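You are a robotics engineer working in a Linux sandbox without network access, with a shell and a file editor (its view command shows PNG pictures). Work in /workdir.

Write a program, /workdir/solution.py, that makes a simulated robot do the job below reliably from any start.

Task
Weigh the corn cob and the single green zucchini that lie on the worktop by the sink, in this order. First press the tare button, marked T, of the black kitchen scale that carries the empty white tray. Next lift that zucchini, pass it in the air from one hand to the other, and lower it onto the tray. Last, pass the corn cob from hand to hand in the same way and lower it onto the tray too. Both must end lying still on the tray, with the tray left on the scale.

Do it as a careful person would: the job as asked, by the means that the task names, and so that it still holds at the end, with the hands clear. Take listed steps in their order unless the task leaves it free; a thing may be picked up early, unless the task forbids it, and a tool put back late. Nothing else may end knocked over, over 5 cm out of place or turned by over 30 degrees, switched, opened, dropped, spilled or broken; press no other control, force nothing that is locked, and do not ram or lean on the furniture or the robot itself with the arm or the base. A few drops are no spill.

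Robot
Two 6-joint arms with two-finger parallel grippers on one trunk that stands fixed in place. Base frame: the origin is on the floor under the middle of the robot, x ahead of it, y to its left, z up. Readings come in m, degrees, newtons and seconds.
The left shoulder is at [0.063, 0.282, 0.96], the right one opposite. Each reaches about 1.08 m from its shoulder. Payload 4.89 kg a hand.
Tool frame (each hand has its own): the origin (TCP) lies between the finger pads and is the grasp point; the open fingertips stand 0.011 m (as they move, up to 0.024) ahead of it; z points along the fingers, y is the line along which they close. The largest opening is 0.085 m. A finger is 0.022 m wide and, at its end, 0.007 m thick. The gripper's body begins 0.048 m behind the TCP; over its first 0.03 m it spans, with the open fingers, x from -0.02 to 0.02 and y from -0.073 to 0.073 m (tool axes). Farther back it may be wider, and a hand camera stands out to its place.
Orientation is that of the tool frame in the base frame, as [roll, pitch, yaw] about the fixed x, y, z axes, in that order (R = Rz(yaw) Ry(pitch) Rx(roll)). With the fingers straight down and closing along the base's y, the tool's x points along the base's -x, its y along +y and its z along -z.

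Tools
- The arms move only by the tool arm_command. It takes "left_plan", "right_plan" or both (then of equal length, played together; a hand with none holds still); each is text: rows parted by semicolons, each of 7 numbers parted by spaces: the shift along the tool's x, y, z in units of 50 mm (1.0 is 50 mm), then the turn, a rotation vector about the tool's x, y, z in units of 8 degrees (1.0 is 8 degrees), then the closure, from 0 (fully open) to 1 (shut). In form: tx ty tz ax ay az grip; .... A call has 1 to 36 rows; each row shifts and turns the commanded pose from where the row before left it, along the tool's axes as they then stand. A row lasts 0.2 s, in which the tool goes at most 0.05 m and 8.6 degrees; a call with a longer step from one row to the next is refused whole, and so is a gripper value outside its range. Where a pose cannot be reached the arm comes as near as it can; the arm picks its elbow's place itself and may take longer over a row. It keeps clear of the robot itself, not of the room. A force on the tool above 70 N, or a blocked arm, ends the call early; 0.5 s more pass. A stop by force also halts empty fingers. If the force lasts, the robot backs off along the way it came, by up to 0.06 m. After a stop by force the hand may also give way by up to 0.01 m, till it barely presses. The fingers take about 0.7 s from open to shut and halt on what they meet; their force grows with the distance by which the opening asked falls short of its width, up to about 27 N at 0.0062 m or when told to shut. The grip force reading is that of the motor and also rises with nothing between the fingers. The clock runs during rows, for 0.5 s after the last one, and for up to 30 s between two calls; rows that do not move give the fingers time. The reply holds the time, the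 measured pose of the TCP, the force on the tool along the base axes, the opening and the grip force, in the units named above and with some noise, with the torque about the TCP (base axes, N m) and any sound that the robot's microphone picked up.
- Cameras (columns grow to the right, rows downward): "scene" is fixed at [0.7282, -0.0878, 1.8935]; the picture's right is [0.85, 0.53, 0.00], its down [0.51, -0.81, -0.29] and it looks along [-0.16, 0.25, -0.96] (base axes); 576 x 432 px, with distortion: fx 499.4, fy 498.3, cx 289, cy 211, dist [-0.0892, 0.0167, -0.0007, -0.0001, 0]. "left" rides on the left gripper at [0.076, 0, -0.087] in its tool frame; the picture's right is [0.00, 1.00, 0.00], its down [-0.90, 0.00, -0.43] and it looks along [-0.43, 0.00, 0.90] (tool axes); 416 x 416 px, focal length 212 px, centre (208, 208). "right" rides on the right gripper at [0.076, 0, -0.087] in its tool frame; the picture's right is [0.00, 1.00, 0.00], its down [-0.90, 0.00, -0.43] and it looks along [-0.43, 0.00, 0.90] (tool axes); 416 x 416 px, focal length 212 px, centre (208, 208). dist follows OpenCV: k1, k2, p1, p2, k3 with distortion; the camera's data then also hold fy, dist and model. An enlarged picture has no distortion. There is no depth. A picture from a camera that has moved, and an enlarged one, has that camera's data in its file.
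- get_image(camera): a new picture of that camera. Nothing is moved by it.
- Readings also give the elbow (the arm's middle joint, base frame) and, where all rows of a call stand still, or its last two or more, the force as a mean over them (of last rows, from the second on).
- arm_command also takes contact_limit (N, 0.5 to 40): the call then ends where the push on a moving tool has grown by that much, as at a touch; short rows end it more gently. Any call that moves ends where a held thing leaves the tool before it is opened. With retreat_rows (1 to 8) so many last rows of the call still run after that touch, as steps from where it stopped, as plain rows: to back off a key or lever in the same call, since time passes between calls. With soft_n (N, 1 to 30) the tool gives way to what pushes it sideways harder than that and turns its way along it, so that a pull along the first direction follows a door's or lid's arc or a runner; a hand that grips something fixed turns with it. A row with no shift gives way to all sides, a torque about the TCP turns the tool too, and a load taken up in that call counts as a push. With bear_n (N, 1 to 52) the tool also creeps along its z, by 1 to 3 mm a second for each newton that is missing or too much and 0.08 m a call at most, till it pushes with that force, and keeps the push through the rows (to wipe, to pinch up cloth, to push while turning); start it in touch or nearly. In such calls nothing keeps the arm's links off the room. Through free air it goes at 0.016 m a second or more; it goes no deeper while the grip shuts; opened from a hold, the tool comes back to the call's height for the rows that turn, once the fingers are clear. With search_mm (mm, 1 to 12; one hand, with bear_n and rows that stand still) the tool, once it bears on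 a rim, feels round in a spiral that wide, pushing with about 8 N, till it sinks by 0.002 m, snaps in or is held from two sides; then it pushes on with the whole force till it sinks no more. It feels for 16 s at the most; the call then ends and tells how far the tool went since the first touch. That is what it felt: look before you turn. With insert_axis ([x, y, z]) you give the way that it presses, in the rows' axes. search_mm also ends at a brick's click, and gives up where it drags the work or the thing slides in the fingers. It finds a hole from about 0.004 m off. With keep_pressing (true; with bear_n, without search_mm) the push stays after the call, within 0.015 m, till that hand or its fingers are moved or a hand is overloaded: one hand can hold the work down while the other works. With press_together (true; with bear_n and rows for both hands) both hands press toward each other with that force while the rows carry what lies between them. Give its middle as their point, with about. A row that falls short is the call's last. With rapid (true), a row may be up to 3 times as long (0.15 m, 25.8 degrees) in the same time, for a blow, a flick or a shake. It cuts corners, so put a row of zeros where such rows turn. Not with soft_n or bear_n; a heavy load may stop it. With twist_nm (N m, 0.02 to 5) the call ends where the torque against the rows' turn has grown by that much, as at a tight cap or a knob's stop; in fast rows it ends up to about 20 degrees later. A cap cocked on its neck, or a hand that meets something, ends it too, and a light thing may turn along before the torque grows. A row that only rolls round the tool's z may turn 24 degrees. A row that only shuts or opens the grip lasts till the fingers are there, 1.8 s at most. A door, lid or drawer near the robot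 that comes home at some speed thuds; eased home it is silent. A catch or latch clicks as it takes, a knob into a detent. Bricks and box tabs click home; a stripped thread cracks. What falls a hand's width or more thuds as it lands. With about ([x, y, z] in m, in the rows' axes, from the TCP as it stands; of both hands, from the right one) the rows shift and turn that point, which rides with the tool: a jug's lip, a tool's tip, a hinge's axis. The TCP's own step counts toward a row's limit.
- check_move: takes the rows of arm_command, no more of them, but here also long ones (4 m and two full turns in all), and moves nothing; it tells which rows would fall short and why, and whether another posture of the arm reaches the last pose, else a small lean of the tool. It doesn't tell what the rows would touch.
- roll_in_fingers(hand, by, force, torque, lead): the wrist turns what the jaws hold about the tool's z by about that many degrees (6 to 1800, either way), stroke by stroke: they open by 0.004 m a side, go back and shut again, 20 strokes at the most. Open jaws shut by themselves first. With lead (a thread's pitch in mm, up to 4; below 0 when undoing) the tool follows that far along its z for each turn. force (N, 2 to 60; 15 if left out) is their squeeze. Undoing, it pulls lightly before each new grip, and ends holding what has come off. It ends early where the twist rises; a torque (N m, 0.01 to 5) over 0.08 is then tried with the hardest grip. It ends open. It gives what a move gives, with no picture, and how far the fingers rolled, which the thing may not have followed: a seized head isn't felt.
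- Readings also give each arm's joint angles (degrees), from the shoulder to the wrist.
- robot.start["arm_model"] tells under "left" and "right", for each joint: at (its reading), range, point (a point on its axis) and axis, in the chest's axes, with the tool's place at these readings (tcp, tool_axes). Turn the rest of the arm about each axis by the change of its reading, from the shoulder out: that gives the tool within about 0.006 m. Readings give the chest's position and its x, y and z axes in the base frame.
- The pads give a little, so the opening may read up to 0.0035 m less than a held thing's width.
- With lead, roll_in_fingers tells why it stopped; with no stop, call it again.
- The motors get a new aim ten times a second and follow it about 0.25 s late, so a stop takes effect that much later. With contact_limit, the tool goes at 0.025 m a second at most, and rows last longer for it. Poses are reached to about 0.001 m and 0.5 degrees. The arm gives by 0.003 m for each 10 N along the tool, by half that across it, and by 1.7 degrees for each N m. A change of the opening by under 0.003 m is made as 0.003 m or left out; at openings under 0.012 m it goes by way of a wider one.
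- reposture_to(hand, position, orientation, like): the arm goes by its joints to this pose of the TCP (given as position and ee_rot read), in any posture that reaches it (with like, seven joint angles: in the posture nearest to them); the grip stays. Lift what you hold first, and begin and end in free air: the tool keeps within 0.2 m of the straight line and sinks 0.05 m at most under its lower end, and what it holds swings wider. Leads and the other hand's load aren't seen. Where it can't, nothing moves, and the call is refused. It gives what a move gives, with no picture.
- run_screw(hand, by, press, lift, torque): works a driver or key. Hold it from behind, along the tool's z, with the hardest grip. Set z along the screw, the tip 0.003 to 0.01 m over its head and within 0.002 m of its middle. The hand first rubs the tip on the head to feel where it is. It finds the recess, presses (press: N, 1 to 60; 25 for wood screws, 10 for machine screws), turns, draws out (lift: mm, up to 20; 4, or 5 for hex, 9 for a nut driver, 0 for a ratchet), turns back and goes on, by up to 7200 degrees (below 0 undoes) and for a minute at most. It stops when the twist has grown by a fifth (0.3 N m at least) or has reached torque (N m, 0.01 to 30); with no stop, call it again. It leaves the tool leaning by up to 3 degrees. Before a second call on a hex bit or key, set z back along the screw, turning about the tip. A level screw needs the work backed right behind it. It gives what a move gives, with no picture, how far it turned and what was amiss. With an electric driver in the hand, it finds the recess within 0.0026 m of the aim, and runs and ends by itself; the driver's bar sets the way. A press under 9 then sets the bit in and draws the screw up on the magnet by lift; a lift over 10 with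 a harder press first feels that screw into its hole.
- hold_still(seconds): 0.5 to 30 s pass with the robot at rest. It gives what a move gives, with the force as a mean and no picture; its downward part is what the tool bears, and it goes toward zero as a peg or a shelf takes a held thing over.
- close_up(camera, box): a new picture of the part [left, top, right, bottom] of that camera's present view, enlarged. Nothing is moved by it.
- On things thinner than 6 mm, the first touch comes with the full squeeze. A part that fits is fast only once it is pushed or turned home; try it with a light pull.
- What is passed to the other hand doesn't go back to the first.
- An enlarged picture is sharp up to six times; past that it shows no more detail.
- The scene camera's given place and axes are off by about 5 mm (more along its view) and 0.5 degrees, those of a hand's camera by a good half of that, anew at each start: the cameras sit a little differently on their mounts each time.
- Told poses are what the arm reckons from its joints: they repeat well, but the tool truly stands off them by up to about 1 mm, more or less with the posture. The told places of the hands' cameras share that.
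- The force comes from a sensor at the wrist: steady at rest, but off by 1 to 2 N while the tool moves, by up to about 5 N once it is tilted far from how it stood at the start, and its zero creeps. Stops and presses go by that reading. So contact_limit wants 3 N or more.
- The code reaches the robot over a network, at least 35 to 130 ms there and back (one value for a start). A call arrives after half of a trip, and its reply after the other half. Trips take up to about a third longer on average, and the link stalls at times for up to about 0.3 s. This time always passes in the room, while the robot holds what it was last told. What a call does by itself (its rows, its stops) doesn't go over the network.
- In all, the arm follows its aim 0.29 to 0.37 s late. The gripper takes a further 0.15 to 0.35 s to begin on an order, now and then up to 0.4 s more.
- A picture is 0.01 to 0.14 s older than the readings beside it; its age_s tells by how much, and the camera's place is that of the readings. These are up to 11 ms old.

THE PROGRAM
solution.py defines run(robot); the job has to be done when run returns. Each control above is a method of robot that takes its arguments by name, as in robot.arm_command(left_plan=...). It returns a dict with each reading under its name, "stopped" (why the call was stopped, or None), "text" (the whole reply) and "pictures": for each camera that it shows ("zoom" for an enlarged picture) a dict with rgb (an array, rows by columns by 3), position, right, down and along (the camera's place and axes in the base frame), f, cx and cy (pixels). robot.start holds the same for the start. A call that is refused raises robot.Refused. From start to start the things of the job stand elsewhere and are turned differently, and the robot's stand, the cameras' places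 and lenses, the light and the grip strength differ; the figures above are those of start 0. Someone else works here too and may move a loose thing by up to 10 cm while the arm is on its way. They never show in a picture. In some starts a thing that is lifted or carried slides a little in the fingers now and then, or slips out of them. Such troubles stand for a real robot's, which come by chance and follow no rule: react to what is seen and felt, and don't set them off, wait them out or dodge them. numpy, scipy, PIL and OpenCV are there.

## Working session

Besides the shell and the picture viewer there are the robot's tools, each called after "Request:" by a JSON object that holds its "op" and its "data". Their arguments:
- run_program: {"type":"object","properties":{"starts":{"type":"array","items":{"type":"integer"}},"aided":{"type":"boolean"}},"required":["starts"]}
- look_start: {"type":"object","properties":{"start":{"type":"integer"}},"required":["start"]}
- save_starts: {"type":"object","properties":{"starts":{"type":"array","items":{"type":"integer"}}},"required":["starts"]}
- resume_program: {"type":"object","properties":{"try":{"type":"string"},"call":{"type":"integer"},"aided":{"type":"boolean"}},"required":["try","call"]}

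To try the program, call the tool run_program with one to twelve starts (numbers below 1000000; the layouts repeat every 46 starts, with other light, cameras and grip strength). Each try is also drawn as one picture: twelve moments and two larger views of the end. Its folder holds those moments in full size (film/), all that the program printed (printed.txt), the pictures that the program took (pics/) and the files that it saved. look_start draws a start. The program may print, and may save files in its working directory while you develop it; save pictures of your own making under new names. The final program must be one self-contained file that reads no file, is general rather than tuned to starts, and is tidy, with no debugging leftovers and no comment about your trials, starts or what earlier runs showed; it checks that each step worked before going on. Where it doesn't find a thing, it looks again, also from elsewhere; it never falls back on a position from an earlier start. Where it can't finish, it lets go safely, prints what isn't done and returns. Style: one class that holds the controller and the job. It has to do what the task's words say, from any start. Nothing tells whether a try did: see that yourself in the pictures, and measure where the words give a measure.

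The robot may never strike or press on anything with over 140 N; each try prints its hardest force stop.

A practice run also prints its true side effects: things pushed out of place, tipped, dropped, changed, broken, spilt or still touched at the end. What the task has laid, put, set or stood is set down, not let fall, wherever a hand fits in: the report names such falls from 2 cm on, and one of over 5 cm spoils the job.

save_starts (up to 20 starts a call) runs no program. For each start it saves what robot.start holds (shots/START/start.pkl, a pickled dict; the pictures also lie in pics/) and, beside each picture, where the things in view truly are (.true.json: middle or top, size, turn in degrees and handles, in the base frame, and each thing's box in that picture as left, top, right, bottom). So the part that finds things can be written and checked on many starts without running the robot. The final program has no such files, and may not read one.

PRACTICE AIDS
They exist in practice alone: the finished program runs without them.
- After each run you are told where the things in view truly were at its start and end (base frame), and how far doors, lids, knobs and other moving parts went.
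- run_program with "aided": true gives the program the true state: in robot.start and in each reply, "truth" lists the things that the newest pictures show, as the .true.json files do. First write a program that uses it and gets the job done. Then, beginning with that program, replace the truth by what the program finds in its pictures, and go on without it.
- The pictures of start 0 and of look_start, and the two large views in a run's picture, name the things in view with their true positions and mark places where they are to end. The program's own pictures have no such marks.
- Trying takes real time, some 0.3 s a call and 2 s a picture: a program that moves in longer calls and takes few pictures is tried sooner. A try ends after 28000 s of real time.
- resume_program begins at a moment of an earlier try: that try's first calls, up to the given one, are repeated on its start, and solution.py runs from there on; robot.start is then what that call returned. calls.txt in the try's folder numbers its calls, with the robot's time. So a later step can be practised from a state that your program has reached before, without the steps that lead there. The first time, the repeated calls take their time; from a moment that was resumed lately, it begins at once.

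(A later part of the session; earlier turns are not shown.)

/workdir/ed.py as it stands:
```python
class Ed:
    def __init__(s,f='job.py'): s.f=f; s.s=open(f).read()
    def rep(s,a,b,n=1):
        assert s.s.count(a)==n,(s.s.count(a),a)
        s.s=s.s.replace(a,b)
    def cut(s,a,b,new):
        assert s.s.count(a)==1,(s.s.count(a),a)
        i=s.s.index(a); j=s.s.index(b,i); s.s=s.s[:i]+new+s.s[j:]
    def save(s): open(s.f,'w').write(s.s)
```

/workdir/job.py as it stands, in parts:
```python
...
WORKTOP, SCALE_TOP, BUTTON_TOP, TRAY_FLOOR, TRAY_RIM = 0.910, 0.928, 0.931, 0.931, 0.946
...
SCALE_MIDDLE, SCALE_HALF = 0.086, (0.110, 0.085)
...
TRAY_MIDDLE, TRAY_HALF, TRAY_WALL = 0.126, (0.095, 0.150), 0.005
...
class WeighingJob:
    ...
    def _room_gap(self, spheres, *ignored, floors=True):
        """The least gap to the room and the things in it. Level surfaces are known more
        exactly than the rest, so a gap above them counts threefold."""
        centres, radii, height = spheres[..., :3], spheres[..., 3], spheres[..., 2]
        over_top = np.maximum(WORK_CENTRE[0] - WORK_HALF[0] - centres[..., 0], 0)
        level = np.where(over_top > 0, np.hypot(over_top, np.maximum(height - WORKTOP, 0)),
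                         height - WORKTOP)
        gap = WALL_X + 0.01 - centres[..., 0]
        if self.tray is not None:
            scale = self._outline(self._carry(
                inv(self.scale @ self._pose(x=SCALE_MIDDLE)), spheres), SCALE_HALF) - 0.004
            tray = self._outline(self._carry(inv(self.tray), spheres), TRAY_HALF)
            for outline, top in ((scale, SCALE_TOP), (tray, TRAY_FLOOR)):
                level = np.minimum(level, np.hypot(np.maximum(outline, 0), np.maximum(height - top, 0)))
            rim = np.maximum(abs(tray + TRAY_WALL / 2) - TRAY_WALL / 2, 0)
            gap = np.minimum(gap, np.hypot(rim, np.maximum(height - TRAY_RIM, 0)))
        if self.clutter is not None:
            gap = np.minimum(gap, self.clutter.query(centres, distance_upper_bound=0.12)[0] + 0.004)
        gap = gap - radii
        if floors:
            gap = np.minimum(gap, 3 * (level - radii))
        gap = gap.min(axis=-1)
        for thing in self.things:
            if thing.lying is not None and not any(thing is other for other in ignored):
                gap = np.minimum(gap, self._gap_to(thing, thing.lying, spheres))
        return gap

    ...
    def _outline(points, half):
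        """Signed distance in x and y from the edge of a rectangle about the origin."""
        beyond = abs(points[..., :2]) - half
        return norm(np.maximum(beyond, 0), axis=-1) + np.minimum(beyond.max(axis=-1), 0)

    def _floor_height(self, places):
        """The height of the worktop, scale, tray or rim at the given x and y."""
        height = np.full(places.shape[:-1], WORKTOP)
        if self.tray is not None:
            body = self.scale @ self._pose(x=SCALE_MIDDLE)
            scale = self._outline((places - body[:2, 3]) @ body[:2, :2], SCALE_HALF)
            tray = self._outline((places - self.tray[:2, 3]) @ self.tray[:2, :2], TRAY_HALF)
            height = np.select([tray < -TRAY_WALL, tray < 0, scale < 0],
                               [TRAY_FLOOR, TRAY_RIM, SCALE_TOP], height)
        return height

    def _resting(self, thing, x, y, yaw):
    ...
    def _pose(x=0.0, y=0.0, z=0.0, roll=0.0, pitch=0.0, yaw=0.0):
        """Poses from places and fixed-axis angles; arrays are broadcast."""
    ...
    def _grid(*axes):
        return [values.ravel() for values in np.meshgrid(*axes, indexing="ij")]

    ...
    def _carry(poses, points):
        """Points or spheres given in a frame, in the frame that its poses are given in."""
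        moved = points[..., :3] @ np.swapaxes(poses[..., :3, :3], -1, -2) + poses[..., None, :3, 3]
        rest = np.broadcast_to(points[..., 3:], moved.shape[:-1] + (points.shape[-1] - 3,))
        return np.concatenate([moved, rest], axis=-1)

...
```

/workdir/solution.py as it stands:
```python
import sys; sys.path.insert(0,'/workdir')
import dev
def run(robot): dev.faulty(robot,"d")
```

Request:
{"op": "run_program", "data": {"starts": [92,93,96,99,102,105], "aided": true}}

```text
start 92: the program ran to its end; ended at 231 s after 105 calls; force stops 0; side effects: corn cob was let fall 5 cm into its place; picture: runs/012_start92/film.png
truly, at the start (base frame, m): kitchen scale tare button middle [0.764, 0.05, 0.929], slid to -0.0 (shut 0.0, open 0.002); zucchini middle [0.778, 0.303, 0.933], turned -8.0 degrees; corn tray middle [0.89, 0.105, 0.937], turned -90.0 degrees; corn cob middle [0.647, -0.078, 0.933], turned 31.0 degrees; scrubbing brush middle [0.803, -0.255, 0.952], turned -170.0 degrees
truly, at the end (base frame, m): kitchen scale tare button middle [0.764, 0.05, 0.929], slid to -0.0 (shut 0.0, open 0.002); zucchini middle [0.928, 0.063, 0.955], turned -104.0 degrees; corn tray middle [0.891, 0.104, 0.937], turned -90.0 degrees; corn cob middle [0.853, 0.117, 0.955], turned 82.0 degrees
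truly, parts that move: kitchen scale tare button slides from 0 (shut) to 2 (open) mm: -0 at the start, -0 to 1.7 on the way, -0 at the end; sink unit cupboard door turns from 0 (shut) to 94 (open) degrees: 0 at the start, 0 to 0 on the way, 0 at the end
The scale is tared.
The zucchini has passed from the left hand to the right.
The zucchini lies on the tray.
The corn cob has passed from the right hand to the left.
Weighing the corn cob: the corn cob has slipped out of the hand.
The corn cob lies on the tray.
Done: the zucchini and the corn cob lie still on the tared scale's tray.

start 93: the program ran to its end; ended at 301 s after 120 calls; force stops 0; side effects: none; picture: runs/012_start93/film.png
truly, at the start (base frame, m): kitchen scale tare button middle [0.834, -0.025, 0.929], slid to -0.0 (shut 0.0, open 0.002); zucchini middle [1.001, 0.349, 0.933], turned -144.0 degrees; corn tray middle [0.96, 0.03, 0.937], turned -90.0 degrees; corn cob middle [0.931, -0.18, 0.933], turned 180.0 degrees; scrubbing brush middle [0.873, -0.33, 0.952], turned -170.0 degrees
truly, at the end (base frame, m): kitchen scale tare button middle [0.834, -0.025, 0.929], slid to -0.0 (shut 0.0, open 0.002); zucchini middle [0.955, -0.058, 0.952], turned -21.0 degrees; corn tray middle [0.96, 0.03, 0.937], turned -90.0 degrees; corn cob middle [0.96, 0.06, 0.955], turned 127.0 degrees
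truly, parts that move: kitchen scale tare button slides from 0 (shut) to 2 (open) mm: -0 at the start, -0 to 1.6 on the way, -0 at the end
The scale is tared.
Weighing the zucchini: the zucchini has slipped out of the hand.
The zucchini has passed from the left hand to the right.
The zucchini lies on the tray.
Weighing the corn cob: the corn cob has slipped out of the hand.
The corn cob has passed from the right hand to the left.
The corn cob lies on the tray.
Done: the zucchini and the corn cob lie still on the tared scale's tray.

start 96: the program ran to its end; ended at 291 s after 122 calls; force stops 0; side effects: none; picture: runs/012_start96/film.png
truly, at the start (base frame, m): kitchen scale tare button middle [0.664, -0.025, 0.929], slid to -0.0 (shut 0.0, open 0.002); zucchini middle [0.924, 0.324, 0.933], turned -120.0 degrees; corn tray middle [0.79, 0.03, 0.937], turned -90.0 degrees; corn cob middle [0.971, -0.122, 0.933], turned -109.0 degrees; scrubbing brush middle [0.703, -0.33, 0.952], turned -170.0 degrees; kitchen scale middle [0.75, 0.03, 0.919], turned -90.0 degrees
truly, at the end (base frame, m): kitchen scale tare button middle [0.664, -0.025, 0.929], slid to -0.0 (shut 0.0, open 0.002); zucchini middle [0.827, 0.05, 0.952], turned -90.0 degrees; corn tray middle [0.79, 0.029, 0.937], turned -90.0 degrees; corn cob middle [0.752, 0.02, 0.955], turned 91.0 degrees; scrubbing brush middle [0.703, -0.33, 0.952], turned -170.0 degrees
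truly, parts that move: kitchen scale tare button slides from 0 (shut) to 2 (open) mm: -0 at the start, -0 to 1.7 on the way, -0 at the end; sink unit cupboard door turns from 0 (shut) to 94 (open) degrees: 0 at the start, 0 to 0 on the way, 0 at the end
The scale is tared.
Weighing the zucchini: the zucchini has slipped out of the hand.
The zucchini has passed from the right hand to the left.
The zucchini lies on the tray.
Weighing the corn cob: the corn cob has slipped out of the hand.
The corn cob has passed from the right hand to the left.
The corn cob lies on the tray.
Done: the zucchini and the corn cob lie still on the tared scale's tray.

start 99: the program ran to its end; ended at 289 s after 120 calls; force stops 0; side effects: none; picture: runs/012_start99/film.png
truly, at the start (base frame, m): kitchen scale tare button middle [0.682, -0.075, 0.929], slid to -0.0 (shut 0.0, open 0.002); zucchini middle [0.806, 0.211, 0.933], turned -103.0 degrees; corn tray middle [0.808, -0.02, 0.937], turned -90.0 degrees; corn cob middle [0.679, -0.264, 0.933], turned -174.0 degrees; scrubbing brush middle [0.721, -0.38, 0.952], turned -170.0 degrees; kitchen scale middle [0.768, -0.02, 0.919], turned -90.0 degrees
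truly, at the end (base frame, m): kitchen scale tare button middle [0.682, -0.075, 0.929], slid to -0.0 (shut 0.0, open 0.002); zucchini middle [0.772, -0.082, 0.953], turned -76.0 degrees; corn tray middle [0.808, -0.019, 0.937], turned -90.0 degrees; corn cob middle [0.827, -0.001, 0.955], turned 112.0 degrees
truly, parts that move: kitchen scale tare button slides from 0 (shut) to 2 (open) mm: -0 at the start, -0 to 1.6 on the way, -0 at the end; sink unit cupboard door turns from 0 (shut) to 94 (open) degrees: 0 at the start, 0 to 0 on the way, 0 at the end
The scale is tared.
The zucchini has passed from the left hand to the right.
Weighing the zucchini: the zucchini has slipped out of the hand.
The zucchini lies on the tray.
Weighing the corn cob: the corn cob has slipped out of the hand.
The corn cob has passed from the right hand to the left.
The corn cob lies on the tray.
Done: the zucchini and the corn cob lie still on the tared scale's tray.

start 102: the program ran to its end; ended at 303 s after 124 calls; force stops 0; side effects: corn was dropped, not set down; corn cob was let fall 7 cm into its place; picture: runs/012_start102/film.png
truly, at the start (base frame, m): kitchen scale tare button middle [0.65, -0.125, 0.929], slid to -0.0 (shut 0.0, open 0.002); zucchini middle [0.817, 0.156, 0.933], turned 152.0 degrees; corn tray middle [0.776, -0.07, 0.937], turned -90.0 degrees; corn cob middle [0.954, -0.335, 0.933], turned 30.0 degrees; scrubbing brush middle [0.689, -0.43, 0.952], turned -170.0 degrees; kitchen scale middle [0.736, -0.07, 0.919], turned -90.0 degrees
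truly, at the end (base frame, m): kitchen scale tare button middle [0.65, -0.125, 0.929], slid to -0.0 (shut 0.0, open 0.002); zucchini middle [0.81, -0.142, 0.955], turned -110.0 degrees; corn tray middle [0.776, -0.082, 0.937], turned -94.0 degrees; corn cob middle [0.756, -0.071, 0.955], turned 77.0 degrees; scrubbing brush middle [0.689, -0.43, 0.952], turned -170.0 degrees
truly, parts that move: kitchen scale tare button slides from 0 (shut) to 2 (open) mm: -0 at the start, -0 to 1.6 on the way, -0 at the end; sink unit cupboard door turns from 0 (shut) to 94 (open) degrees: 0 at the start, 0 to 0 on the way, 0 at the end
The scale is tared.
Weighing the zucchini: the zucchini has slipped out of the hand.
The zucchini has passed from the left hand to the right.
The zucchini lies on the tray.
The corn cob has passed from the right hand to the left.
Weighing the corn cob: the corn cob has slipped out of the hand.
The corn cob lies on the tray.
Done: the zucchini and the corn cob lie still on the tared scale's tray.

start 105: the program ran to its end; ended at 274 s after 119 calls; force stops 0; side effects: none; picture: runs/012_start105/film.png
truly, at the start (base frame, m): kitchen scale tare button middle [0.778, -0.125, 0.929], slid to -0.0 (shut 0.0, open 0.002); zucchini middle [0.972, 0.225, 0.933], turned -128.0 degrees; corn tray middle [0.904, -0.07, 0.937], turned -90.0 degrees; corn cob middle [0.959, -0.293, 0.933], turned 171.0 degrees; scrubbing brush middle [0.817, -0.43, 0.952], turned -170.0 degrees
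truly, at the end (base frame, m): kitchen scale tare button middle [0.778, -0.125, 0.929], slid to -0.0 (shut 0.0, open 0.002); zucchini middle [0.936, -0.073, 0.952], turned -106.0 degrees; corn tray middle [0.904, -0.07, 0.937], turned -90.0 degrees; corn cob middle [0.868, -0.061, 0.955], turned -89.0 degrees
truly, parts that move: kitchen scale tare button slides from 0 (shut) to 2 (open) mm: -0 at the start, -0 to 1.6 on the way, -0 at the end
The scale is tared.
Weighing the zucchini: the zucchini has slipped out of the hand.
The zucchini has passed from the left hand to the right.
The zucchini lies on the tray.
Weighing the corn cob: the corn cob has slipped out of the hand.
The corn cob has passed from the right hand to the left.
The corn cob lies on the tray.
Done: the zucchini and the corn cob lie still on the tared scale's tray.
```

```bash
cd /workdir && for n in 92 102; do echo == $n; sed -n '/corn cob has passed/,$p' runs/012_start$n/log.txt | cut -c1-230; done; grep -A14 'FAULT d zucchini' runs/012_start102/log.txt | cut -c1-200; tail -32 runs/012_start92/calls.txt | cut -c1-100
```

```text
== 92
The corn cob has passed from the right hand to the left.
**FAULT d corn cob left [0.855 0.113 1.027]
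Weighing the corn cob: the corn cob has slipped out of the hand.
  panel scene [1.1 0.2] 0.6 False
  find[81] scene zucchini [0.928, 0.063, 0.955] -104.0 0 err [-0.  1. -2.] 0
  find[81] scene corn cob [0.856, 0.099, 0.955] 77.0 89 err [-0.  1. -1.] -1
  find[84] left corn cob [0.856, 0.099, 0.955] 77.0 89 err [-0. -1. -1.] 1
  track[91] 1 left gain 0.02 gap 0.0452 true-prior [ 2. -0. -3.] 1 err [-0.  0.  1.] -1 skew 0
  track[93] 1 left gain 0.01 gap 0.0452 true-prior [ 2.  0. -3.] 0 err [ 0. -0.  2.] 0 skew 1
  [96 t214.0] left [0.8554, 0.1389, 0.9571] [0.5, 0.4, -1.1] 0.0452 stopped in row 10 (left hand): the force on the tool changed by as much as was asked; the 
  panel scene [1.1 0.2] 0.6 False
  find[101] scene zucchini [0.928, 0.063, 0.955] -104.0 0 err [ 0.  1. -2.] 0
  find[101] scene corn cob [0.853, 0.117, 0.955] 82.0 90 err [-0. -1. -1.] 0
The corn cob lies on the tray.
  panel scene [1.1 0.2] 0.6 False
  find[104] scene zucchini [0.928, 0.063, 0.955] -104.0 0 err [-0.  0. -2.] 0
  find[104] scene corn cob [0.853, 0.117, 0.955] 82.0 90 err [-0. -1. -1.] 0
Done: the zucchini and the corn cob lie still on the tared scale's tray.
== 102
The corn cob has passed from the right hand to the left.
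**FAULT d corn cob left [ 0.792 -0.041  1.034]
Weighing the corn cob: the corn cob has slipped out of the hand.
  panel scene [ 1.8 -0.2] 0.0 False
  find[102] scene zucchini [0.81, -0.142, 0.955] -110.0 0 err [-1.  1. -2.] 3
  find[102] scene corn cob [0.794, -0.048, 0.955] 63.0 89 err [ 1. -1. -1.] -1
  find[105] left corn cob [0.794, -0.048, 0.955] 63.0 89 err [ 0. -2. -1.] 0
  track[110] 1 left gain -0.09 gap 0.045 true-prior [ 0. -1. -2.] 1 err [1. 1. 8.] 3 skew 1
  track[112] 1 left gain -0.01 gap 0.045 true-prior [ 0. -1. -2.] 1 err [0. 1. 4.] -4 skew 1
  [115 t284.8] left [0.7606, -0.0449, 0.9617] [-0.7, 0.5, -0.8] 0.045 stopped in row 12 (left hand): the force on the tool changed by as much as was asked; the 
  panel scene [ 1.8 -0.2] 0.0 False
  find[120] scene zucchini [0.81, -0.142, 0.955] -110.0 0 err [ 0. -0. -2.] 0
  find[120] scene corn cob [0.756, -0.071, 0.955] 77.0 101 err [-0. -1. -1.] 0
The corn cob lies on the tray.
  panel scene [ 1.8 -0.2] 0.0 False
  find[123] scene zucchini [0.81, -0.142, 0.955] -110.0 0 err [ 0. -0. -2.] 0
  find[123] scene corn cob [0.756, -0.071, 0.955] 77.0 101 err [-0. -1. -1.] 0
Done: the zucchini and the corn cob lie still on the tared scale's tray.
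**FAULT d zucchini left [0.847 0.122 1.03 ]
Weighing the zucchini: the zucchini has slipped out of the hand.
  panel scene [ 1.8 -0.2] 0.0 True
  find[36] scene zucchini [0.86, 0.088, 0.93] 177.0 63 err [ 0. -1.  2.] 1
  find[36] scene corn cob [0.954, -0.335, 0.933] 30.0 2 err [-2.  1.  0.] 0
  find[39] left zucchini [0.86, 0.088, 0.93] 177.0 63 err [1. 0. 2.] 1
  track[44] 1 left gain 0.01 gap 0.045 true-prior [ 2.  3. 12.] 15 err [ -1.  -3. -14.] -18 skew 8
  track[48] 2 left gain 0.59 gap 0.045 true-prior [ 2.  4. 12.] 16 err [ 3. -4. -1.] -2 skew 7
  track[53] 2 left gain 0.00 gap 0.045 true-prior [-3.  4.  0.] 3 err [ 2. -4.  0.] -2 skew 7
  track[60] 2 right gain 0.17 gap 0.0412 true-prior [0. 0. 4.] 7 err [-0. -0.  0.] 0 skew 0
The zucchini has passed from the left hand to the right.
  track[63] 1 right gain 0.02 gap 0.0412 true-prior [-1.  0.  0.] 0 err [ 2. -0.  0.] 1 skew 0
  [66 t161.6] right [0.8059, -0.1538, 0.9693] [0.2, 0.0, 1.3] 0.0412 stopped in row 10 (right hand): the force on the tool changed by as much as was asked; the
  panel scene [ 1.8 -0.2] 0.0 False
  find[71] scene zucchini [0.809, -0.141, 0.955] -108.0 0 err [-1. -1. -2.] 1
74 165.8 s arm_command
75 168.2 s arm_command
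76 169.9 s arm_command
77 171.7 s arm_command
78 175.0 s arm_command
79 176.8 s arm_command
80 182.2 s arm_command
81 182.3 s get_image
82 182.5 s close_up
83 190.2 s arm_command
84 190.3 s get_image
85 193.1 s arm_command
86 194.9 s arm_command
87 196.6 s arm_command
88 199.8 s arm_command
89 202.1 s arm_command
90 204.7 s arm_command
91 204.8 s get_image
92 207.2 s arm_command
93 207.3 s get_image
94 209.7 s arm_command
95 211.5 s arm_command
96 214.0 s arm_command
97 215.7 s arm_command
98 219.0 s arm_command
99 220.8 s arm_command
100 226.2 s arm_command
101 226.2 s get_image
102 226.5 s close_up
103 230.5 s hold_still
104 230.6 s get_image
105 230.8 s close_up
```

View /workdir/runs/012_start102/film.png

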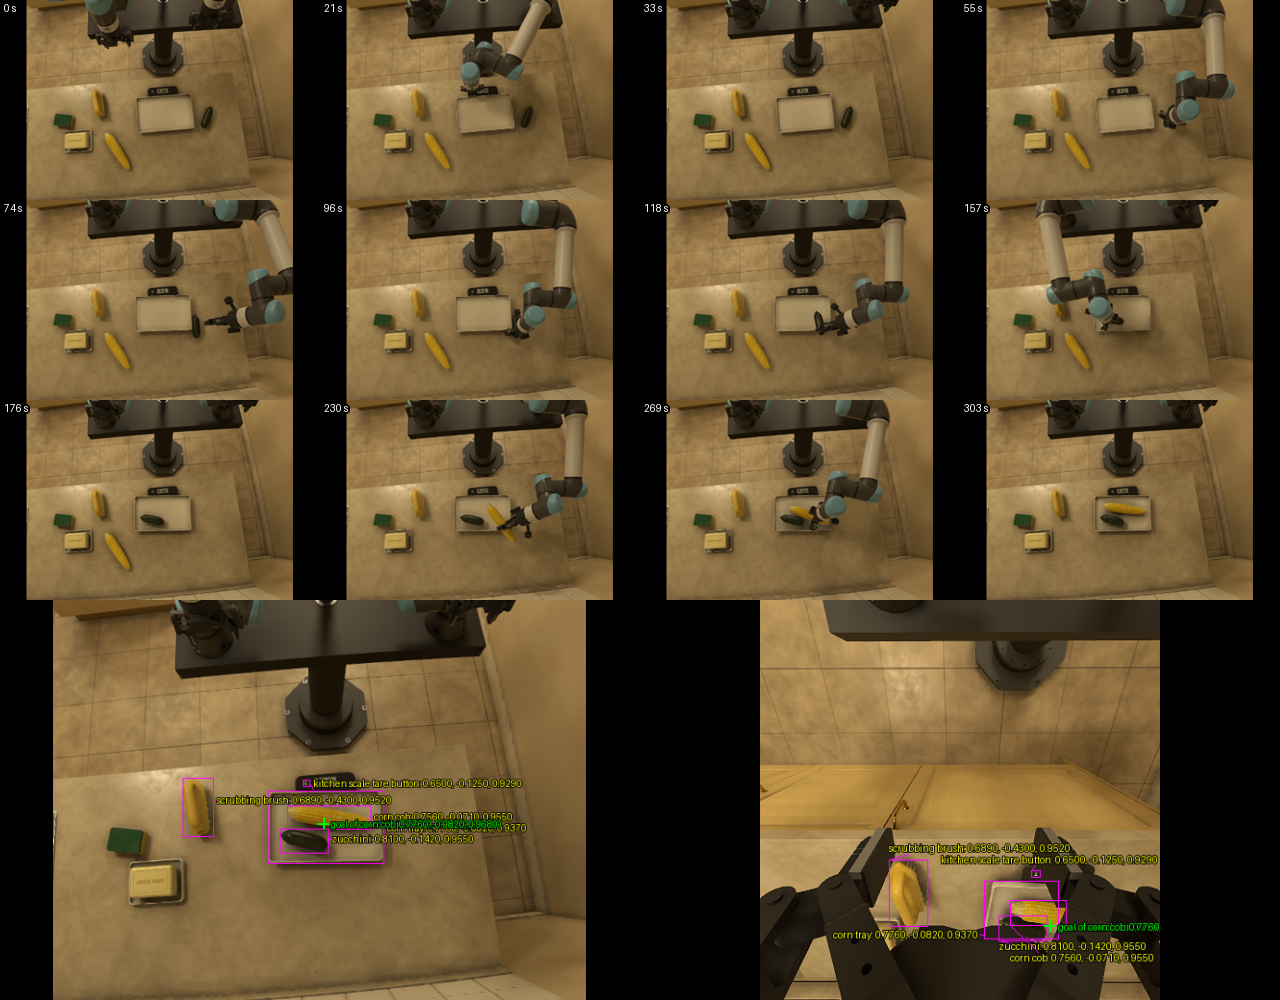

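```bash
cd /workdir && for n in 92 93 96 99 102 105; do echo == $n; grep -A4 'FAULT' runs/012_start$n/log.txt | grep -v 'panel\|Weighing\|^--' | cut -c1-130; grep 'find' runs/012_start$n/log.txt | tail -2; done; grep -B3 -A10 FAULT runs/012_start92/log.txt | head -30
```

```text
== 92
**FAULT d corn cob left [0.855 0.113 1.027]
  find[81] scene zucchini [0.928, 0.063, 0.955] -104.0 0 err [-0.  1. -2.] 0
  find[81] scene corn cob [0.856, 0.099, 0.955] 77.0 89 err [-0.  1. -1.] -1
  find[104] scene zucchini [0.928, 0.063, 0.955] -104.0 0 err [-0.  0. -2.] 0
  find[104] scene corn cob [0.853, 0.117, 0.955] 82.0 90 err [-0. -1. -1.] 0
== 93
**FAULT d zucchini left [0.978 0.332 0.982]
  find[35] scene zucchini [0.946, 0.378, 0.93] -143.0 160 err [-0. -1.  2.] 0
  find[35] scene corn cob [0.931, -0.18, 0.933] 180.0 2 err [ 1. -0.  0.] -1
**FAULT d corn cob right [ 0.956 -0.184  0.976]
  [78 t189.3] right [0.9544, -0.1849, 0.9978] [0.0, 0.7, -0.5] 0.0 stopped in row 4 (right hand): the held thing left the tool; th
  find[83] scene zucchini [0.955, -0.058, 0.952] -21.0 117 err [0. 1. 1.] 0
  find[119] scene zucchini [0.955, -0.058, 0.952] -21.0 117 err [0. 1. 1.] 0
  find[119] scene corn cob [0.96, 0.06, 0.955] 127.0 24 err [ 0. -0. -1.] -1
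== 96
**FAULT d zucchini left [0.826 0.031 1.051]
  find[37] scene zucchini [0.818, -0.011, 0.952] 155.0 117 err [-2.  1.  1.] 0
  find[37] scene corn cob [0.971, -0.122, 0.933] -109.0 2 err [-4.  3.  0.] 0
**FAULT d corn cob right [ 0.956 -0.152  0.983]
  find[86] scene zucchini [0.827, 0.05, 0.952] -90.0 160 err [-2. -1.  1.] 1
  find[86] scene corn cob [0.963, -0.134, 0.933] -108.0 10 err [1. 3. 0.] -1
  find[121] scene zucchini [0.827, 0.05, 0.952] -90.0 160 err [-2. -1.  1.] 1
  find[121] scene corn cob [0.752, 0.02, 0.955] 91.0 100 err [ 4. -1. -1.] 0
== 99
**FAULT d zucchini right [ 0.792 -0.107  1.018]
  find[48] scene zucchini [0.789, -0.094, 0.953] -98.0 71 err [ 1. -1. -0.] 1
  find[48] scene corn cob [0.679, -0.264, 0.933] -174.0 2 err [-0. -3.  0.] -1
**FAULT d corn cob right [ 0.651 -0.266  0.986]
  find[85] scene zucchini [0.772, -0.082, 0.953] -76.0 71 err [-0. -1. -0.] 0
  find[85] scene corn cob [0.669, -0.265, 0.933] -174.0 3 err [-0. -3.  0.] 0
  find[119] scene zucchini [0.772, -0.082, 0.953] -76.0 71 err [-1. -1. -0.] 0
  find[119] scene corn cob [0.827, -0.001, 0.955] 112.0 79 err [ 1. -0. -1.] 0
== 102
**FAULT d zucchini left [0.847 0.122 1.03 ]
  find[36] scene zucchini [0.86, 0.088, 0.93] 177.0 63 err [ 0. -1.  2.] 1
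  find[36] scene corn cob [0.954, -0.335, 0.933] 30.0 2 err [-2.  1.  0.] 0
**FAULT d corn cob left [ 0.792 -0.041  1.034]
  find[102] scene zucchini [0.81, -0.142, 0.955] -110.0 0 err [-1.  1. -2.] 3
  find[102] scene corn cob [0.794, -0.048, 0.955] 63.0 89 err [ 1. -1. -1.] -1
  find[123] scene zucchini [0.81, -0.142, 0.955] -110.0 0 err [ 0. -0. -2.] 0
  find[123] scene corn cob [0.756, -0.071, 0.955] 77.0 101 err [-0. -1. -1.] 0
== 105
**FAULT d zucchini left [0.958 0.208 0.982]
  find[35] scene zucchini [0.952, 0.242, 0.931] -105.0 103 err [-1.  2.  1.] 0
  find[35] scene corn cob [0.959, -0.293, 0.933] 171.0 2 err [4. 2. 0.] 2
**FAULT d corn cob right [ 0.93  -0.288  0.987]
  find[84] scene zucchini [0.936, -0.073, 0.952] -106.0 160 err [1. 0. 1.] 0
  find[84] scene corn cob [0.947, -0.292, 0.933] 171.0 3 err [-3.  2.  0.] 0
  find[118] scene zucchini [0.936, -0.073, 0.952] -106.0 160 err [ 1. -0.  1.] 0
  find[118] scene corn cob [0.868, -0.061, 0.955] -89.0 56 err [-2.  1. -1.] 0
  track[64] 2 right gain 0.04 gap 0.0471 true-prior [ 1. -1. -1.] -1 err [-0.  1. -1.] 1 skew 0
  track[71] 2 left gain 0.06 gap 0.0456 true-prior [ 2.  0. -2.] 0 err [-0. -0.  0.] 0 skew -1
The corn cob has passed from the right hand to the left.
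**FAULT d corn cob left [0.855 0.113 1.027]
Weighing the corn cob: the corn cob has slipped out of the hand.
  panel scene [1.1 0.2] 0.6 False
  find[81] scene zucchini [0.928, 0.063, 0.955] -104.0 0 err [-0.  1. -2.] 0
  find[81] scene corn cob [0.856, 0.099, 0.955] 77.0 89 err [-0.  1. -1.] -1
  find[84] left corn cob [0.856, 0.099, 0.955] 77.0 89 err [-0. -1. -1.] 1
  track[91] 1 left gain 0.02 gap 0.0452 true-prior [ 2. -0. -3.] 1 err [-0.  0.  1.] -1 skew 0
  track[93] 1 left gain 0.01 gap 0.0452 true-prior [ 2.  0. -3.] 0 err [ 0. -0.  2.] 0 skew 1
  [96 t214.0] left [0.8554, 0.1389, 0.9571] [0.5, 0.4, -1.1] 0.0452 stopped in row 10 (left hand): the force on the tool changed by as much as was asked; the 
  panel scene [1.1 0.2] 0.6 False
  find[101] scene zucchini [0.928, 0.063, 0.955] -104.0 0 err [ 0.  1. -2.] 0
```

```bash
cd /workdir && python - <<'E'
from ed import Ed
e=Ed()
e.rep('''"""Where and how both hands hold the vegetable at once, low over the worktop."""''','''"""Where and how both hands hold the vegetable at once: low, and best over the bare worktop."""''')
e.rep('''        x, y, z, pitch, yaw = self._grid(
            (0.72, 0.78, 0.84), (-0.1, 0, 0.1), (1.02, 1.06, 1.11), (-20, 0, 20), range(0, 360, 15))
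        sites = self._pose(x, y, z, pitch=pitch, yaw=yaw)
        site_cost = (z - 1.02) * 40 + (pitch / 15) ** 2 + abs(y) * 3 + (0.84 - x) * 5
''','''        x, y, z, pitch, yaw = self._grid(
            (0.69, 0.76, 0.83), (-0.2, -0.1, 0, 0.1, 0.2), (1.02, 1.06, 1.11), (-20, 0, 20),
            range(0, 360, 15))
        sites = self._pose(x, y, z, pitch=pitch, yaw=yaw)
        beside_tray = self._outline(self._carry(inv(self.tray), sites[:, :3, 3]), TRAY_HALF)
        site_cost = ((z - 1.02) * 40 + (pitch / 15) ** 2 + abs(y) * 3 + (0.83 - x) * 5
                     + np.interp(beside_tray, (0, 0.06), (4, 0)))
''')
e.save()
E
export OMP_NUM_THREADS=1; V=1 python kin2.py n 300:324 | grep '==\|meet\|of 2' | cut -c1-75 | paste - - - | awk '{$1=$2=$3="";print}' | cut -c1-200
```

```text
   ok T144 cpu10 tray [0.96 0.03] [0.98 0.32] y172 [ 0.76 -0.16] meet [ 0.76 -0. 1.02] yaw120 turn-15 c0.5 1.2s meet [ 0.76 -0. 1.02] yaw60 turn-15 c0.8 0.6s
   ok T144 cpu11 tray [ 0.81 -0.02] [1.04 0.24] y35 [ 0.64 -0.31 meet [0.83 0.2 1.02] yaw-75 turn30 c1.4 1.8s meet [0.83 0.2 1.02] yaw135 turn75 c1.9 0.5s
   ok T141 cpu10 tray [ 0.85 -0.07] [0.96 0.26] y-160 [ 0.68 -0. meet [0.83 0.2 1.02] yaw150 turn-75 c1.5 1.6s meet [0.83 0.2 1.02] yaw135 turn75 c1.4 0.4s
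   ok T155 cpu9 tray [ 0.89 -0.04] [0.82 0.24] y99 [ 1.01 -0.31] meet [0.83 0.2 1.02] yaw180 turn-90 c1.8 1.5s meet [ 0.69 -0. 1.02] yaw-135 turn30 c1.0 0.4s
   ok T151 cpu10 tray [ 0.89 -0.06] [1.05 0.11] y-134 [ 0.65 -0. meet [0.69 0. 1.02] yaw150 turn-15 c1.1 1.3s meet [ 0.69 -0. 1.02] yaw150 turn75 c1.4 0.4s
   ok T139 cpu11 tray [0.89 0.12] [0.66 0.35] y-24 [ 0.62 -0.14] meet [ 0.83 -0.1 1.02] yaw-105 turn-30 c0.7 2.0s meet [ 0.83 -0.1 1.02] yaw15 turn-75 c1.1 0.4s
   ok T134 cpu10 tray [ 0.85 -0.07] [1.09 0.22] y-7 [ 0.71 -0.32 meet [0.69 0. 1.02] yaw-75 turn15 c1.0 1.6s meet [ 0.69 -0. 1.02] yaw45 turn-60 c1.2 0.4s
   ok T139 cpu9 tray [ 0.89 -0.12] [0.94 0.12] y-35 [ 0.73 -0.39 meet [0.83 0.1 1.02] yaw-30 turn75 c1.0 1.2s meet [0.83 0.1 1.02] yaw135 turn75 c1.4 0.4s
   ok T158 cpu10 tray [0.89 0.12] [0.88 0.41] y-179 [ 0.68 -0. meet [ 0.83 -0.1 1.02] yaw180 turn-90 c1.4 1.8s meet [ 0.83 -0.1 1.02] yaw15 turn-75 c1.4 0.4s
   ok T156 cpu10 tray [0.93 0.03] [0.65 0.36] y-138 [ 0.92 -0.24 meet [0.76 0. 1.02] yaw180 turn-30 c1.3 1.5s meet [ 0.76 -0. 1.02] yaw180 turn90 c2.1 0.5s
   ok T170 cpu11 tray [0.79 0.03] [1.08 0.28] y-114 [ 0.74 -0.21 meet [ 0.83 -0.2 1.02] yaw150 turn-30 c1.1 2.0s meet [ 0.76 -0.2 1.02] yaw180 turn75 c1.7 0.5s
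   ok T160 cpu10 tray [ 0.78 -0.07] [0.89 0.17] y-108 [ 0.66 -0. meet [0.83 0.2 1.02] yaw180 turn-75 c1.6 1.7s meet [0.83 0.2 1.02] yaw150 turn75 c1.7 0.5s
   ok T134 cpu13 tray [0.89 0.1 ] [0.79 0.33] y7 [ 0.88 -0.13] y meet [0.69 0. 1.02] yaw-45 turn30 c1.0 2.5s meet [ 0.83 -0.1 1.02] yaw15 turn-75 c1.4 0.5s
   ok T154 cpu11 tray [0.89 0.12] [0.84 0.39] y145 [ 0.99 -0.12] meet [ 0.83 -0.1 1.02] yaw180 turn-90 c1.5 1.9s meet [ 0.83 -0.1 1.02] yaw-135 turn75 c1.0 0.4s
   ok T144 cpu9 tray [ 0.9 -0.07] [0.96 0.2 ] y-155 [ 0.68 -0.3 meet [0.69 0. 1.02] yaw150 turn-30 c1.0 1.2s meet [0.83 0.2 1.02] yaw135 turn75 c1.4 0.4s
   ok T158 cpu11 tray [0.89 0.15] [1.04 0.31] y-94 [ 1.06 -0.05] meet [ 0.83 -0.1 1.02] yaw180 turn-75 c1.2 2.1s meet [ 0.83 -0.1 1.02] yaw15 turn-75 c1.3 0.4s
   ok T151 cpu11 tray [0.89 0.1 ] [0.65 0.43] y-174 [ 0.67 -0.01 meet [ 0.76 -0.1 1.02] yaw180 turn-90 c1.7 1.8s meet [ 0.69 -0. 1.02] yaw135 turn75 c1.5 0.5s
   ok T142 cpu11 tray [0.89 0.08] [0.72 0.4 ] y-69 [ 0.91 -0.14] meet [0.69 0. 1.02] yaw-120 turn-30 c1.0 1.8s meet [ 0.69 -0. 1.02] yaw-150 turn75 c1.5 0.4s
   ok T144 cpu8 tray [ 1.01 -0.02] [0.99 0.3 ] y37 [ 0.7 -0.26] meet [ 0.83 -0. 1.02] yaw-75 turn15 c0.5 0.8s meet [ 0.83 -0. 1.02] yaw90 turn15 c0.2 0.3s
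   ok T141 cpu10 tray [0.94 0.08] [0.79 0.25] y-120 [ 0.71 -0.2 meet [0.76 0. 1.02] yaw135 turn-30 c1.0 1.4s meet [ 0.76 -0. 1.02] yaw180 turn75 c1.2 0.4s
   ok T136 cpu11 tray [0.89 0.08] [0.81 0.39] y-58 [ 0.66 -0.11] meet [ 0.69 -0. 1.02] yaw-60 turn30 c0.9 1.8s meet [ 0.69 -0. 1.02] yaw-0 turn-60 c1.4 0.4s
   ok T149 cpu10 tray [ 0.89 -0.12] [1.06 0.08] y-99 [ 0.71 -0.3 meet [0.83 0.1 1.02] yaw-75 turn75 c1.1 1.1s meet [ 0.69 -0. 1.02] yaw15 turn-60 c1.2 0.5s
   ok T146 cpu11 tray [0.89 0.17] [0.85 0.41] y-76 [ 0.67 -0.06] meet [0.69 0. 1.02] yaw-120 turn-75 c1.6 2.0s meet [ 0.69 -0. 1.02] yaw30 turn-75 c1.5 0.4s
   ok T138 cpu10 tray [ 0.85 -0.07] [1.02 0.25] y-93 [ 0.88 -0.3 meet [0.69 0. 1.02] yaw-45 turn75 c1.6 1.5s meet [ 0.69 -0. 1.02] yaw45 turn-60 c1.2 0.4s
  
```

```bash
cd /workdir && python - <<'E'
from ed import Ed
e=Ed()
e.rep('''        beside_tray = self._outline(self._carry(inv(self.tray), sites[:, :3, 3]), TRAY_HALF)
        site_cost = ((z - 1.02) * 40 + (pitch / 15) ** 2 + abs(y) * 3 + (0.83 - x) * 5
                     + np.interp(beside_tray, (0, 0.06), (4, 0)))
''','''        site_cost = ((z - 1.02) * 40 + (pitch / 15) ** 2 + abs(y) * 3 + (0.83 - x) * 5
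                     + np.interp(np.minimum(*self._footprints(sites[:, :2, 3])), (0, 0.06), (4, 0)))
''')
e.rep('''            scale = self._outline(self._carry(
                inv(self.scale @ self._pose(x=SCALE_MIDDLE)), spheres), SCALE_HALF) - 0.004
            tray = self._outline(self._carry(inv(self.tray), spheres), TRAY_HALF)
            for outline, top in ((scale, SCALE_TOP), (tray, TRAY_FLOOR)):''','''            scale, tray = self._footprints(centres[..., :2])
            for outline, top in ((scale - 0.004, SCALE_TOP), (tray, TRAY_FLOOR)):''')
e.rep('''    def _floor_height(self, places):
        """The height of the worktop, scale, tray or rim at the given x and y."""
        height = np.full(places.shape[:-1], WORKTOP)
        if self.tray is not None:
            body = self.scale @ self._pose(x=SCALE_MIDDLE)
            scale = self._outline((places - body[:2, 3]) @ body[:2, :2], SCALE_HALF)
            tray = self._outline((places - self.tray[:2, 3]) @ self.tray[:2, :2], TRAY_HALF)
            height = np.select([tray < -TRAY_WALL, tray < 0, scale < 0],
                               [TRAY_FLOOR, TRAY_RIM, SCALE_TOP], height)
        return height
''','''    def _footprints(self, places):
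        """Signed distances of places in x and y from the scale's edge and from the tray's."""
        solids = (self.scale @ self._pose(x=SCALE_MIDDLE), SCALE_HALF), (self.tray, TRAY_HALF)
        return [self._outline((places - pose[:2, 3]) @ pose[:2, :2], half) for pose, half in solids]

    def _floor_height(self, places):
        """The height of the worktop, scale, tray or rim at the given x and y."""
        if self.tray is None:
            return np.full(places.shape[:-1], WORKTOP)
        scale, tray = self._footprints(places)
        return np.select([tray < -TRAY_WALL, tray < 0, scale < 0],
                         [TRAY_FLOOR, TRAY_RIM, SCALE_TOP], WORKTOP)
''')
e.save()
E
sed -i 's/def run(robot).*/def run(robot): dev.faulty(robot,"w",0,0.0015)/' solution.py; OMP_NUM_THREADS=1 python kin2.py n 300:304
```

```text
4 of 4
```

Request:
{"op": "run_program", "data": {"starts": [92,93,96,99], "aided": true}}

```text
start 92: the program ran to its end; ended at 298 s after 129 calls; force stops 0; side effects: none; picture: runs/013_start92/film.png
truly, at the start (base frame, m): kitchen scale tare button middle [0.764, 0.05, 0.929], slid to -0.0 (shut 0.0, open 0.002); zucchini middle [0.778, 0.303, 0.933], turned -8.0 degrees; corn tray middle [0.89, 0.105, 0.937], turned -90.0 degrees; corn cob middle [0.647, -0.078, 0.933], turned 31.0 degrees; scrubbing brush middle [0.803, -0.255, 0.952], turned -170.0 degrees
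truly, at the end (base frame, m): kitchen scale tare button middle [0.764, 0.05, 0.929], slid to -0.0 (shut 0.0, open 0.002); zucchini middle [0.925, 0.064, 0.954], turned -103.0 degrees; corn tray middle [0.891, 0.105, 0.937], turned -90.0 degrees; corn cob middle [0.862, 0.115, 0.955], turned -96.0 degrees
truly, parts that move: kitchen scale tare button slides from 0 (shut) to 2 (open) mm: -0 at the start, -0 to 1.7 on the way, -0 at the end; sink unit cupboard door turns from 0 (shut) to 94 (open) degrees: 0 at the start, 0 to 0 on the way, 0 at the end
The scale is tared.
The zucchini has passed from the left hand to the right.
Weighing the zucchini: the zucchini has slipped out of the hand.
The zucchini lies on the tray.
The corn cob has passed from the right hand to the left.
Weighing the corn cob: the corn cob has slipped out of the hand.
The corn cob lies on the tray.
Done: the zucchini and the corn cob lie still on the tared scale's tray.

start 93: the program ran to its end; ended at 288 s after 120 calls; force stops 0; side effects: none; picture: runs/013_start93/film.png
truly, at the start (base frame, m): kitchen scale tare button middle [0.834, -0.025, 0.929], slid to -0.0 (shut 0.0, open 0.002); zucchini middle [1.001, 0.349, 0.933], turned -144.0 degrees; corn tray middle [0.96, 0.03, 0.937], turned -90.0 degrees; corn cob middle [0.931, -0.18, 0.933], turned 180.0 degrees; scrubbing brush middle [0.873, -0.33, 0.952], turned -170.0 degrees
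truly, at the end (base frame, m): kitchen scale tare button middle [0.834, -0.025, 0.929], slid to -0.0 (shut 0.0, open 0.002); zucchini middle [0.954, -0.055, 0.954], turned -16.0 degrees; corn tray middle [0.96, 0.03, 0.937], turned -90.0 degrees; corn cob middle [0.959, 0.058, 0.955], turned -53.0 degrees
truly, parts that move: kitchen scale tare button slides from 0 (shut) to 2 (open) mm: -0 at the start, -0 to 1.7 on the way, -0 at the end
The scale is tared.
Weighing the zucchini: the zucchini has slipped out of the hand.
The zucchini has passed from the left hand to the right.
The zucchini lies on the tray.
Weighing the corn cob: the corn cob has slipped out of the hand.
The corn cob has passed from the right hand to the left.
The corn cob lies on the tray.
Done: the zucchini and the corn cob lie still on the tared scale's tray.

start 96: the program ran to its end; ended at 296 s after 127 calls; force stops 0; side effects: none; picture: runs/013_start96/film.png
truly, at the start (base frame, m): kitchen scale tare button middle [0.664, -0.025, 0.929], slid to -0.0 (shut 0.0, open 0.002); zucchini middle [0.924, 0.324, 0.933], turned -120.0 degrees; corn tray middle [0.79, 0.03, 0.937], turned -90.0 degrees; corn cob middle [0.971, -0.122, 0.933], turned -109.0 degrees; scrubbing brush middle [0.703, -0.33, 0.952], turned -170.0 degrees; kitchen scale middle [0.75, 0.03, 0.919], turned -90.0 degrees
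truly, at the end (base frame, m): kitchen scale tare button middle [0.664, -0.025, 0.929], slid to -0.0 (shut 0.0, open 0.002); zucchini middle [0.832, 0.03, 0.955], turned 106.0 degrees; corn tray middle [0.79, 0.03, 0.937], turned -90.0 degrees; corn cob middle [0.753, 0.028, 0.955], turned 90.0 degrees; scrubbing brush middle [0.703, -0.335, 0.952], turned -176.0 degrees
truly, parts that move: kitchen scale tare button slides from 0 (shut) to 2 (open) mm: -0 at the start, -0 to 1.7 on the way, -0 at the end; sink unit cupboard door turns from 0 (shut) to 94 (open) degrees: 0 at the start, 0 to 0 on the way, 0 at the end
The scale is tared.
Weighing the zucchini: the zucchini has slipped out of the hand.
The zucchini has passed from the right hand to the left.
The zucchini lies on the tray.
Weighing the corn cob: the corn cob has slipped out of the hand.
The corn cob has passed from the right hand to the left.
The corn cob lies on the tray.
Done: the zucchini and the corn cob lie still on the tared scale's tray.

start 99: the program ran to its end; ended at 286 s after 119 calls; force stops 0; side effects: none; picture: runs/013_start99/film.png
truly, at the start (base frame, m): kitchen scale tare button middle [0.682, -0.075, 0.929], slid to -0.0 (shut 0.0, open 0.002); zucchini middle [0.806, 0.211, 0.933], turned -103.0 degrees; corn tray middle [0.808, -0.02, 0.937], turned -90.0 degrees; corn cob middle [0.679, -0.264, 0.933], turned -174.0 degrees; scrubbing brush middle [0.721, -0.38, 0.952], turned -170.0 degrees; kitchen scale middle [0.768, -0.02, 0.919], turned -90.0 degrees
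truly, at the end (base frame, m): kitchen scale tare button middle [0.682, -0.075, 0.929], slid to -0.0 (shut 0.0, open 0.002); zucchini middle [0.775, -0.079, 0.954], turned -76.0 degrees; corn tray middle [0.809, -0.019, 0.937], turned -90.0 degrees; corn cob middle [0.834, -0.01, 0.955], turned 104.0 degrees
truly, parts that move: kitchen scale tare button slides from 0 (shut) to 2 (open) mm: -0 at the start, -0 to 1.6 on the way, -0 at the end; sink unit cupboard door turns from 0 (shut) to 94 (open) degrees: 0 at the start, 0 to 0 on the way, 0 at the end
The scale is tared.
The zucchini has passed from the left hand to the right.
Weighing the zucchini: the zucchini has slipped out of the hand.
The zucchini lies on the tray.
Weighing the corn cob: the corn cob has slipped out of the hand.
The corn cob has passed from the right hand to the left.
The corn cob lies on the tray.
Done: the zucchini and the corn cob lie still on the tared scale's tray.
```

```bash
cd /workdir && cut -c1-170 runs/013_start96/log.txt | grep -v panel; grep -A3 'FAULT' runs/013_start92/log.txt | cut -c1-150
```

```text
  cal left [ 0.  -1.5  0. ]
  cal right [-2.3  2.3 -1. ]
  find[5] scene zucchini [0.924, 0.324, 0.933] -120.0 0 err [ 2.  2. -1.] 1
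  find[5] scene corn cob [0.971, -0.122, 0.933] -109.0 2 err [1. 7. 0.] 1
  [11 t20.9] left [0.6652, -0.0246, 0.9529] [0.2, -0.1, 2.7] 0.0 heard: click / stopped in row 13 (left hand): the force on the tool changed by as much as was asked; the 
  find[17] scene zucchini [0.924, 0.324, 0.933] -120.0 0 err [-2. -2. -1.] 1
  find[17] scene corn cob [0.971, -0.122, 0.933] -109.0 2 err [-4.  3.  0.] 1
The scale is tared.
  find[19] scene zucchini [0.924, 0.324, 0.933] -120.0 0 err [-2. -2. -1.] 0
  find[19] scene corn cob [0.971, -0.122, 0.933] -109.0 2 err [-4.  3.  0.] 1
  find[22] left zucchini [0.924, 0.324, 0.933] -120.0 0 err [ 1.  1. -1.] 1
  track[28] 1 left gain 0.00 gap 0.0405 true-prior [ 1.  0. -2.] 0 err [-1. -0.  0.] 2 skew -1
**FAULT w zucchini left [ 0.817 -0.17   1.048]
Weighing the zucchini: the zucchini has slipped out of the hand.
  find[37] scene zucchini [0.807, -0.289, 0.932] 173.0 58 err [ 4.  1. -0.] -175
  find[37] scene corn cob [0.971, -0.122, 0.933] -109.0 2 err [-4.  2.  0.] 1
  find[40] right zucchini [0.807, -0.289, 0.932] 173.0 58 err [ 0.  1. -0.] 0
  track[46] 1 right gain -0.00 gap 0.0452 true-prior [ 1.  1. -0.] 1 err [ 1. -1.  1.] 1 skew -1
  track[50] 2 right gain 0.04 gap 0.0452 true-prior [2. 1. 0.] -2 err [ 0. -1. -1.] -1 skew -1
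  track[57] 2 left gain 0.04 gap 0.0405 true-prior [ 0. -0. -1.] 1 err [0. 0. 0.] 0 skew 1
The zucchini has passed from the right hand to the left.
  track[60] 1 left gain -0.01 gap 0.0405 true-prior [-1. -1.  0.] 0 err [-1.  1.  1.] 2 skew 0
  [63 t149.6] left [0.8194, 0.0514, 0.965] [0.2, 0.0, -1.2] 0.0405 stopped in row 8 (left hand): the force on the tool changed by as much as was asked; the c
  find[68] scene zucchini [0.832, 0.03, 0.955] 106.0 0 err [-3.  1. -2.] 0
  find[68] scene corn cob [0.971, -0.122, 0.933] -109.0 2 err [-4.  2.  0.] 1
The zucchini lies on the tray.
  find[70] scene zucchini [0.832, 0.03, 0.955] 106.0 0 err [-3.  1. -2.] 0
  find[70] scene corn cob [0.971, -0.122, 0.933] -109.0 2 err [-4.  2.  0.] 1
  find[73] right corn cob [0.971, -0.122, 0.933] -109.0 2 err [-3. -0.  0.] 0
**FAULT w corn cob right [ 0.956 -0.153  0.985]
Weighing the corn cob: the corn cob has slipped out of the hand.
  find[86] scene zucchini [0.832, 0.03, 0.955] 106.0 0 err [-3.  1. -2.] 0
  find[86] scene corn cob [0.965, -0.134, 0.933] -108.0 13 err [1. 3. 0.] -1
  find[89] right corn cob [0.965, -0.134, 0.933] -108.0 13 err [1. 1. 0.] 0
  track[95] 1 right gain 0.06 gap 0.0452 true-prior [2. 0. 1.] 0 err [-1. -0. -1.] 1 skew -1
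  track[99] 2 right gain -0.01 gap 0.0452 true-prior [ 3. -0.  0.] 0 err [ 0.  0. -1.] 0 skew 0
  track[106] 2 left gain 0.02 gap 0.0471 true-prior [-1.  0. -1.] -1 err [ 1. -0.  0.] 0 skew 0
The corn cob has passed from the right hand to the left.
  track[109] 1 left gain -0.00 gap 0.0471 true-prior [-2. -0. -0.] -1 err [ 1.  0. -0.] 1 skew 0
  [112 t269.9] left [0.7541, 0.0114, 0.9593] [-0.1, -0.1, -1.9] 0.0471 stopped in row 11 (left hand): the force on the tool changed by as much as was asked; the 
  find[117] scene zucchini [0.832, 0.03, 0.955] 106.0 0 err [-2.  0. -2.] 0
  find[117] scene corn cob [0.753, 0.028, 0.955] 90.0 101 err [ 4. -0. -1.] -1
The corn cob lies on the tray.
  find[120] scene zucchini [0.832, 0.03, 0.955] 106.0 0 err [-2.  0. -2.] 0
  find[120] scene corn cob [0.753, 0.028, 0.955] 90.0 101 err [-3. -0. -1.] -1
  find[123] scene zucchini [0.832, 0.03, 0.955] 106.0 0 err [-2.  0. -2.] 0
  find[123] scene corn cob [0.753, 0.028, 0.955] 90.0 101 err [ 4. -0. -1.] -1
  find[126] scene zucchini [0.832, 0.03, 0.955] 106.0 0 err [-2.  0. -2.] 0
  find[126] scene corn cob [0.753, 0.028, 0.955] 90.0 101 err [ 4. -0. -1.] -1
Done: the zucchini and the corn cob lie still on the tared scale's tray.
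**FAULT w zucchini right [ 8.980e-01 -1.000e-03  1.016e+00]
Weighing the zucchini: the zucchini has slipped out of the hand.
  panel scene [1.1 0.4] 0.6 False
  find[50] scene zucchini [0.895, 0.016, 0.954] -108.0 46 err [-1. -0. -1.] 0
--
**FAULT w corn cob left [0.854 0.073 1.039]
Weighing the corn cob: the corn cob has slipped out of the hand.
  panel scene [1.1 0.4] 0.6 False
  find[100] scene zucchini [0.925, 0.064, 0.954] -103.0 46 err [-1.  2. -1.] 1
```

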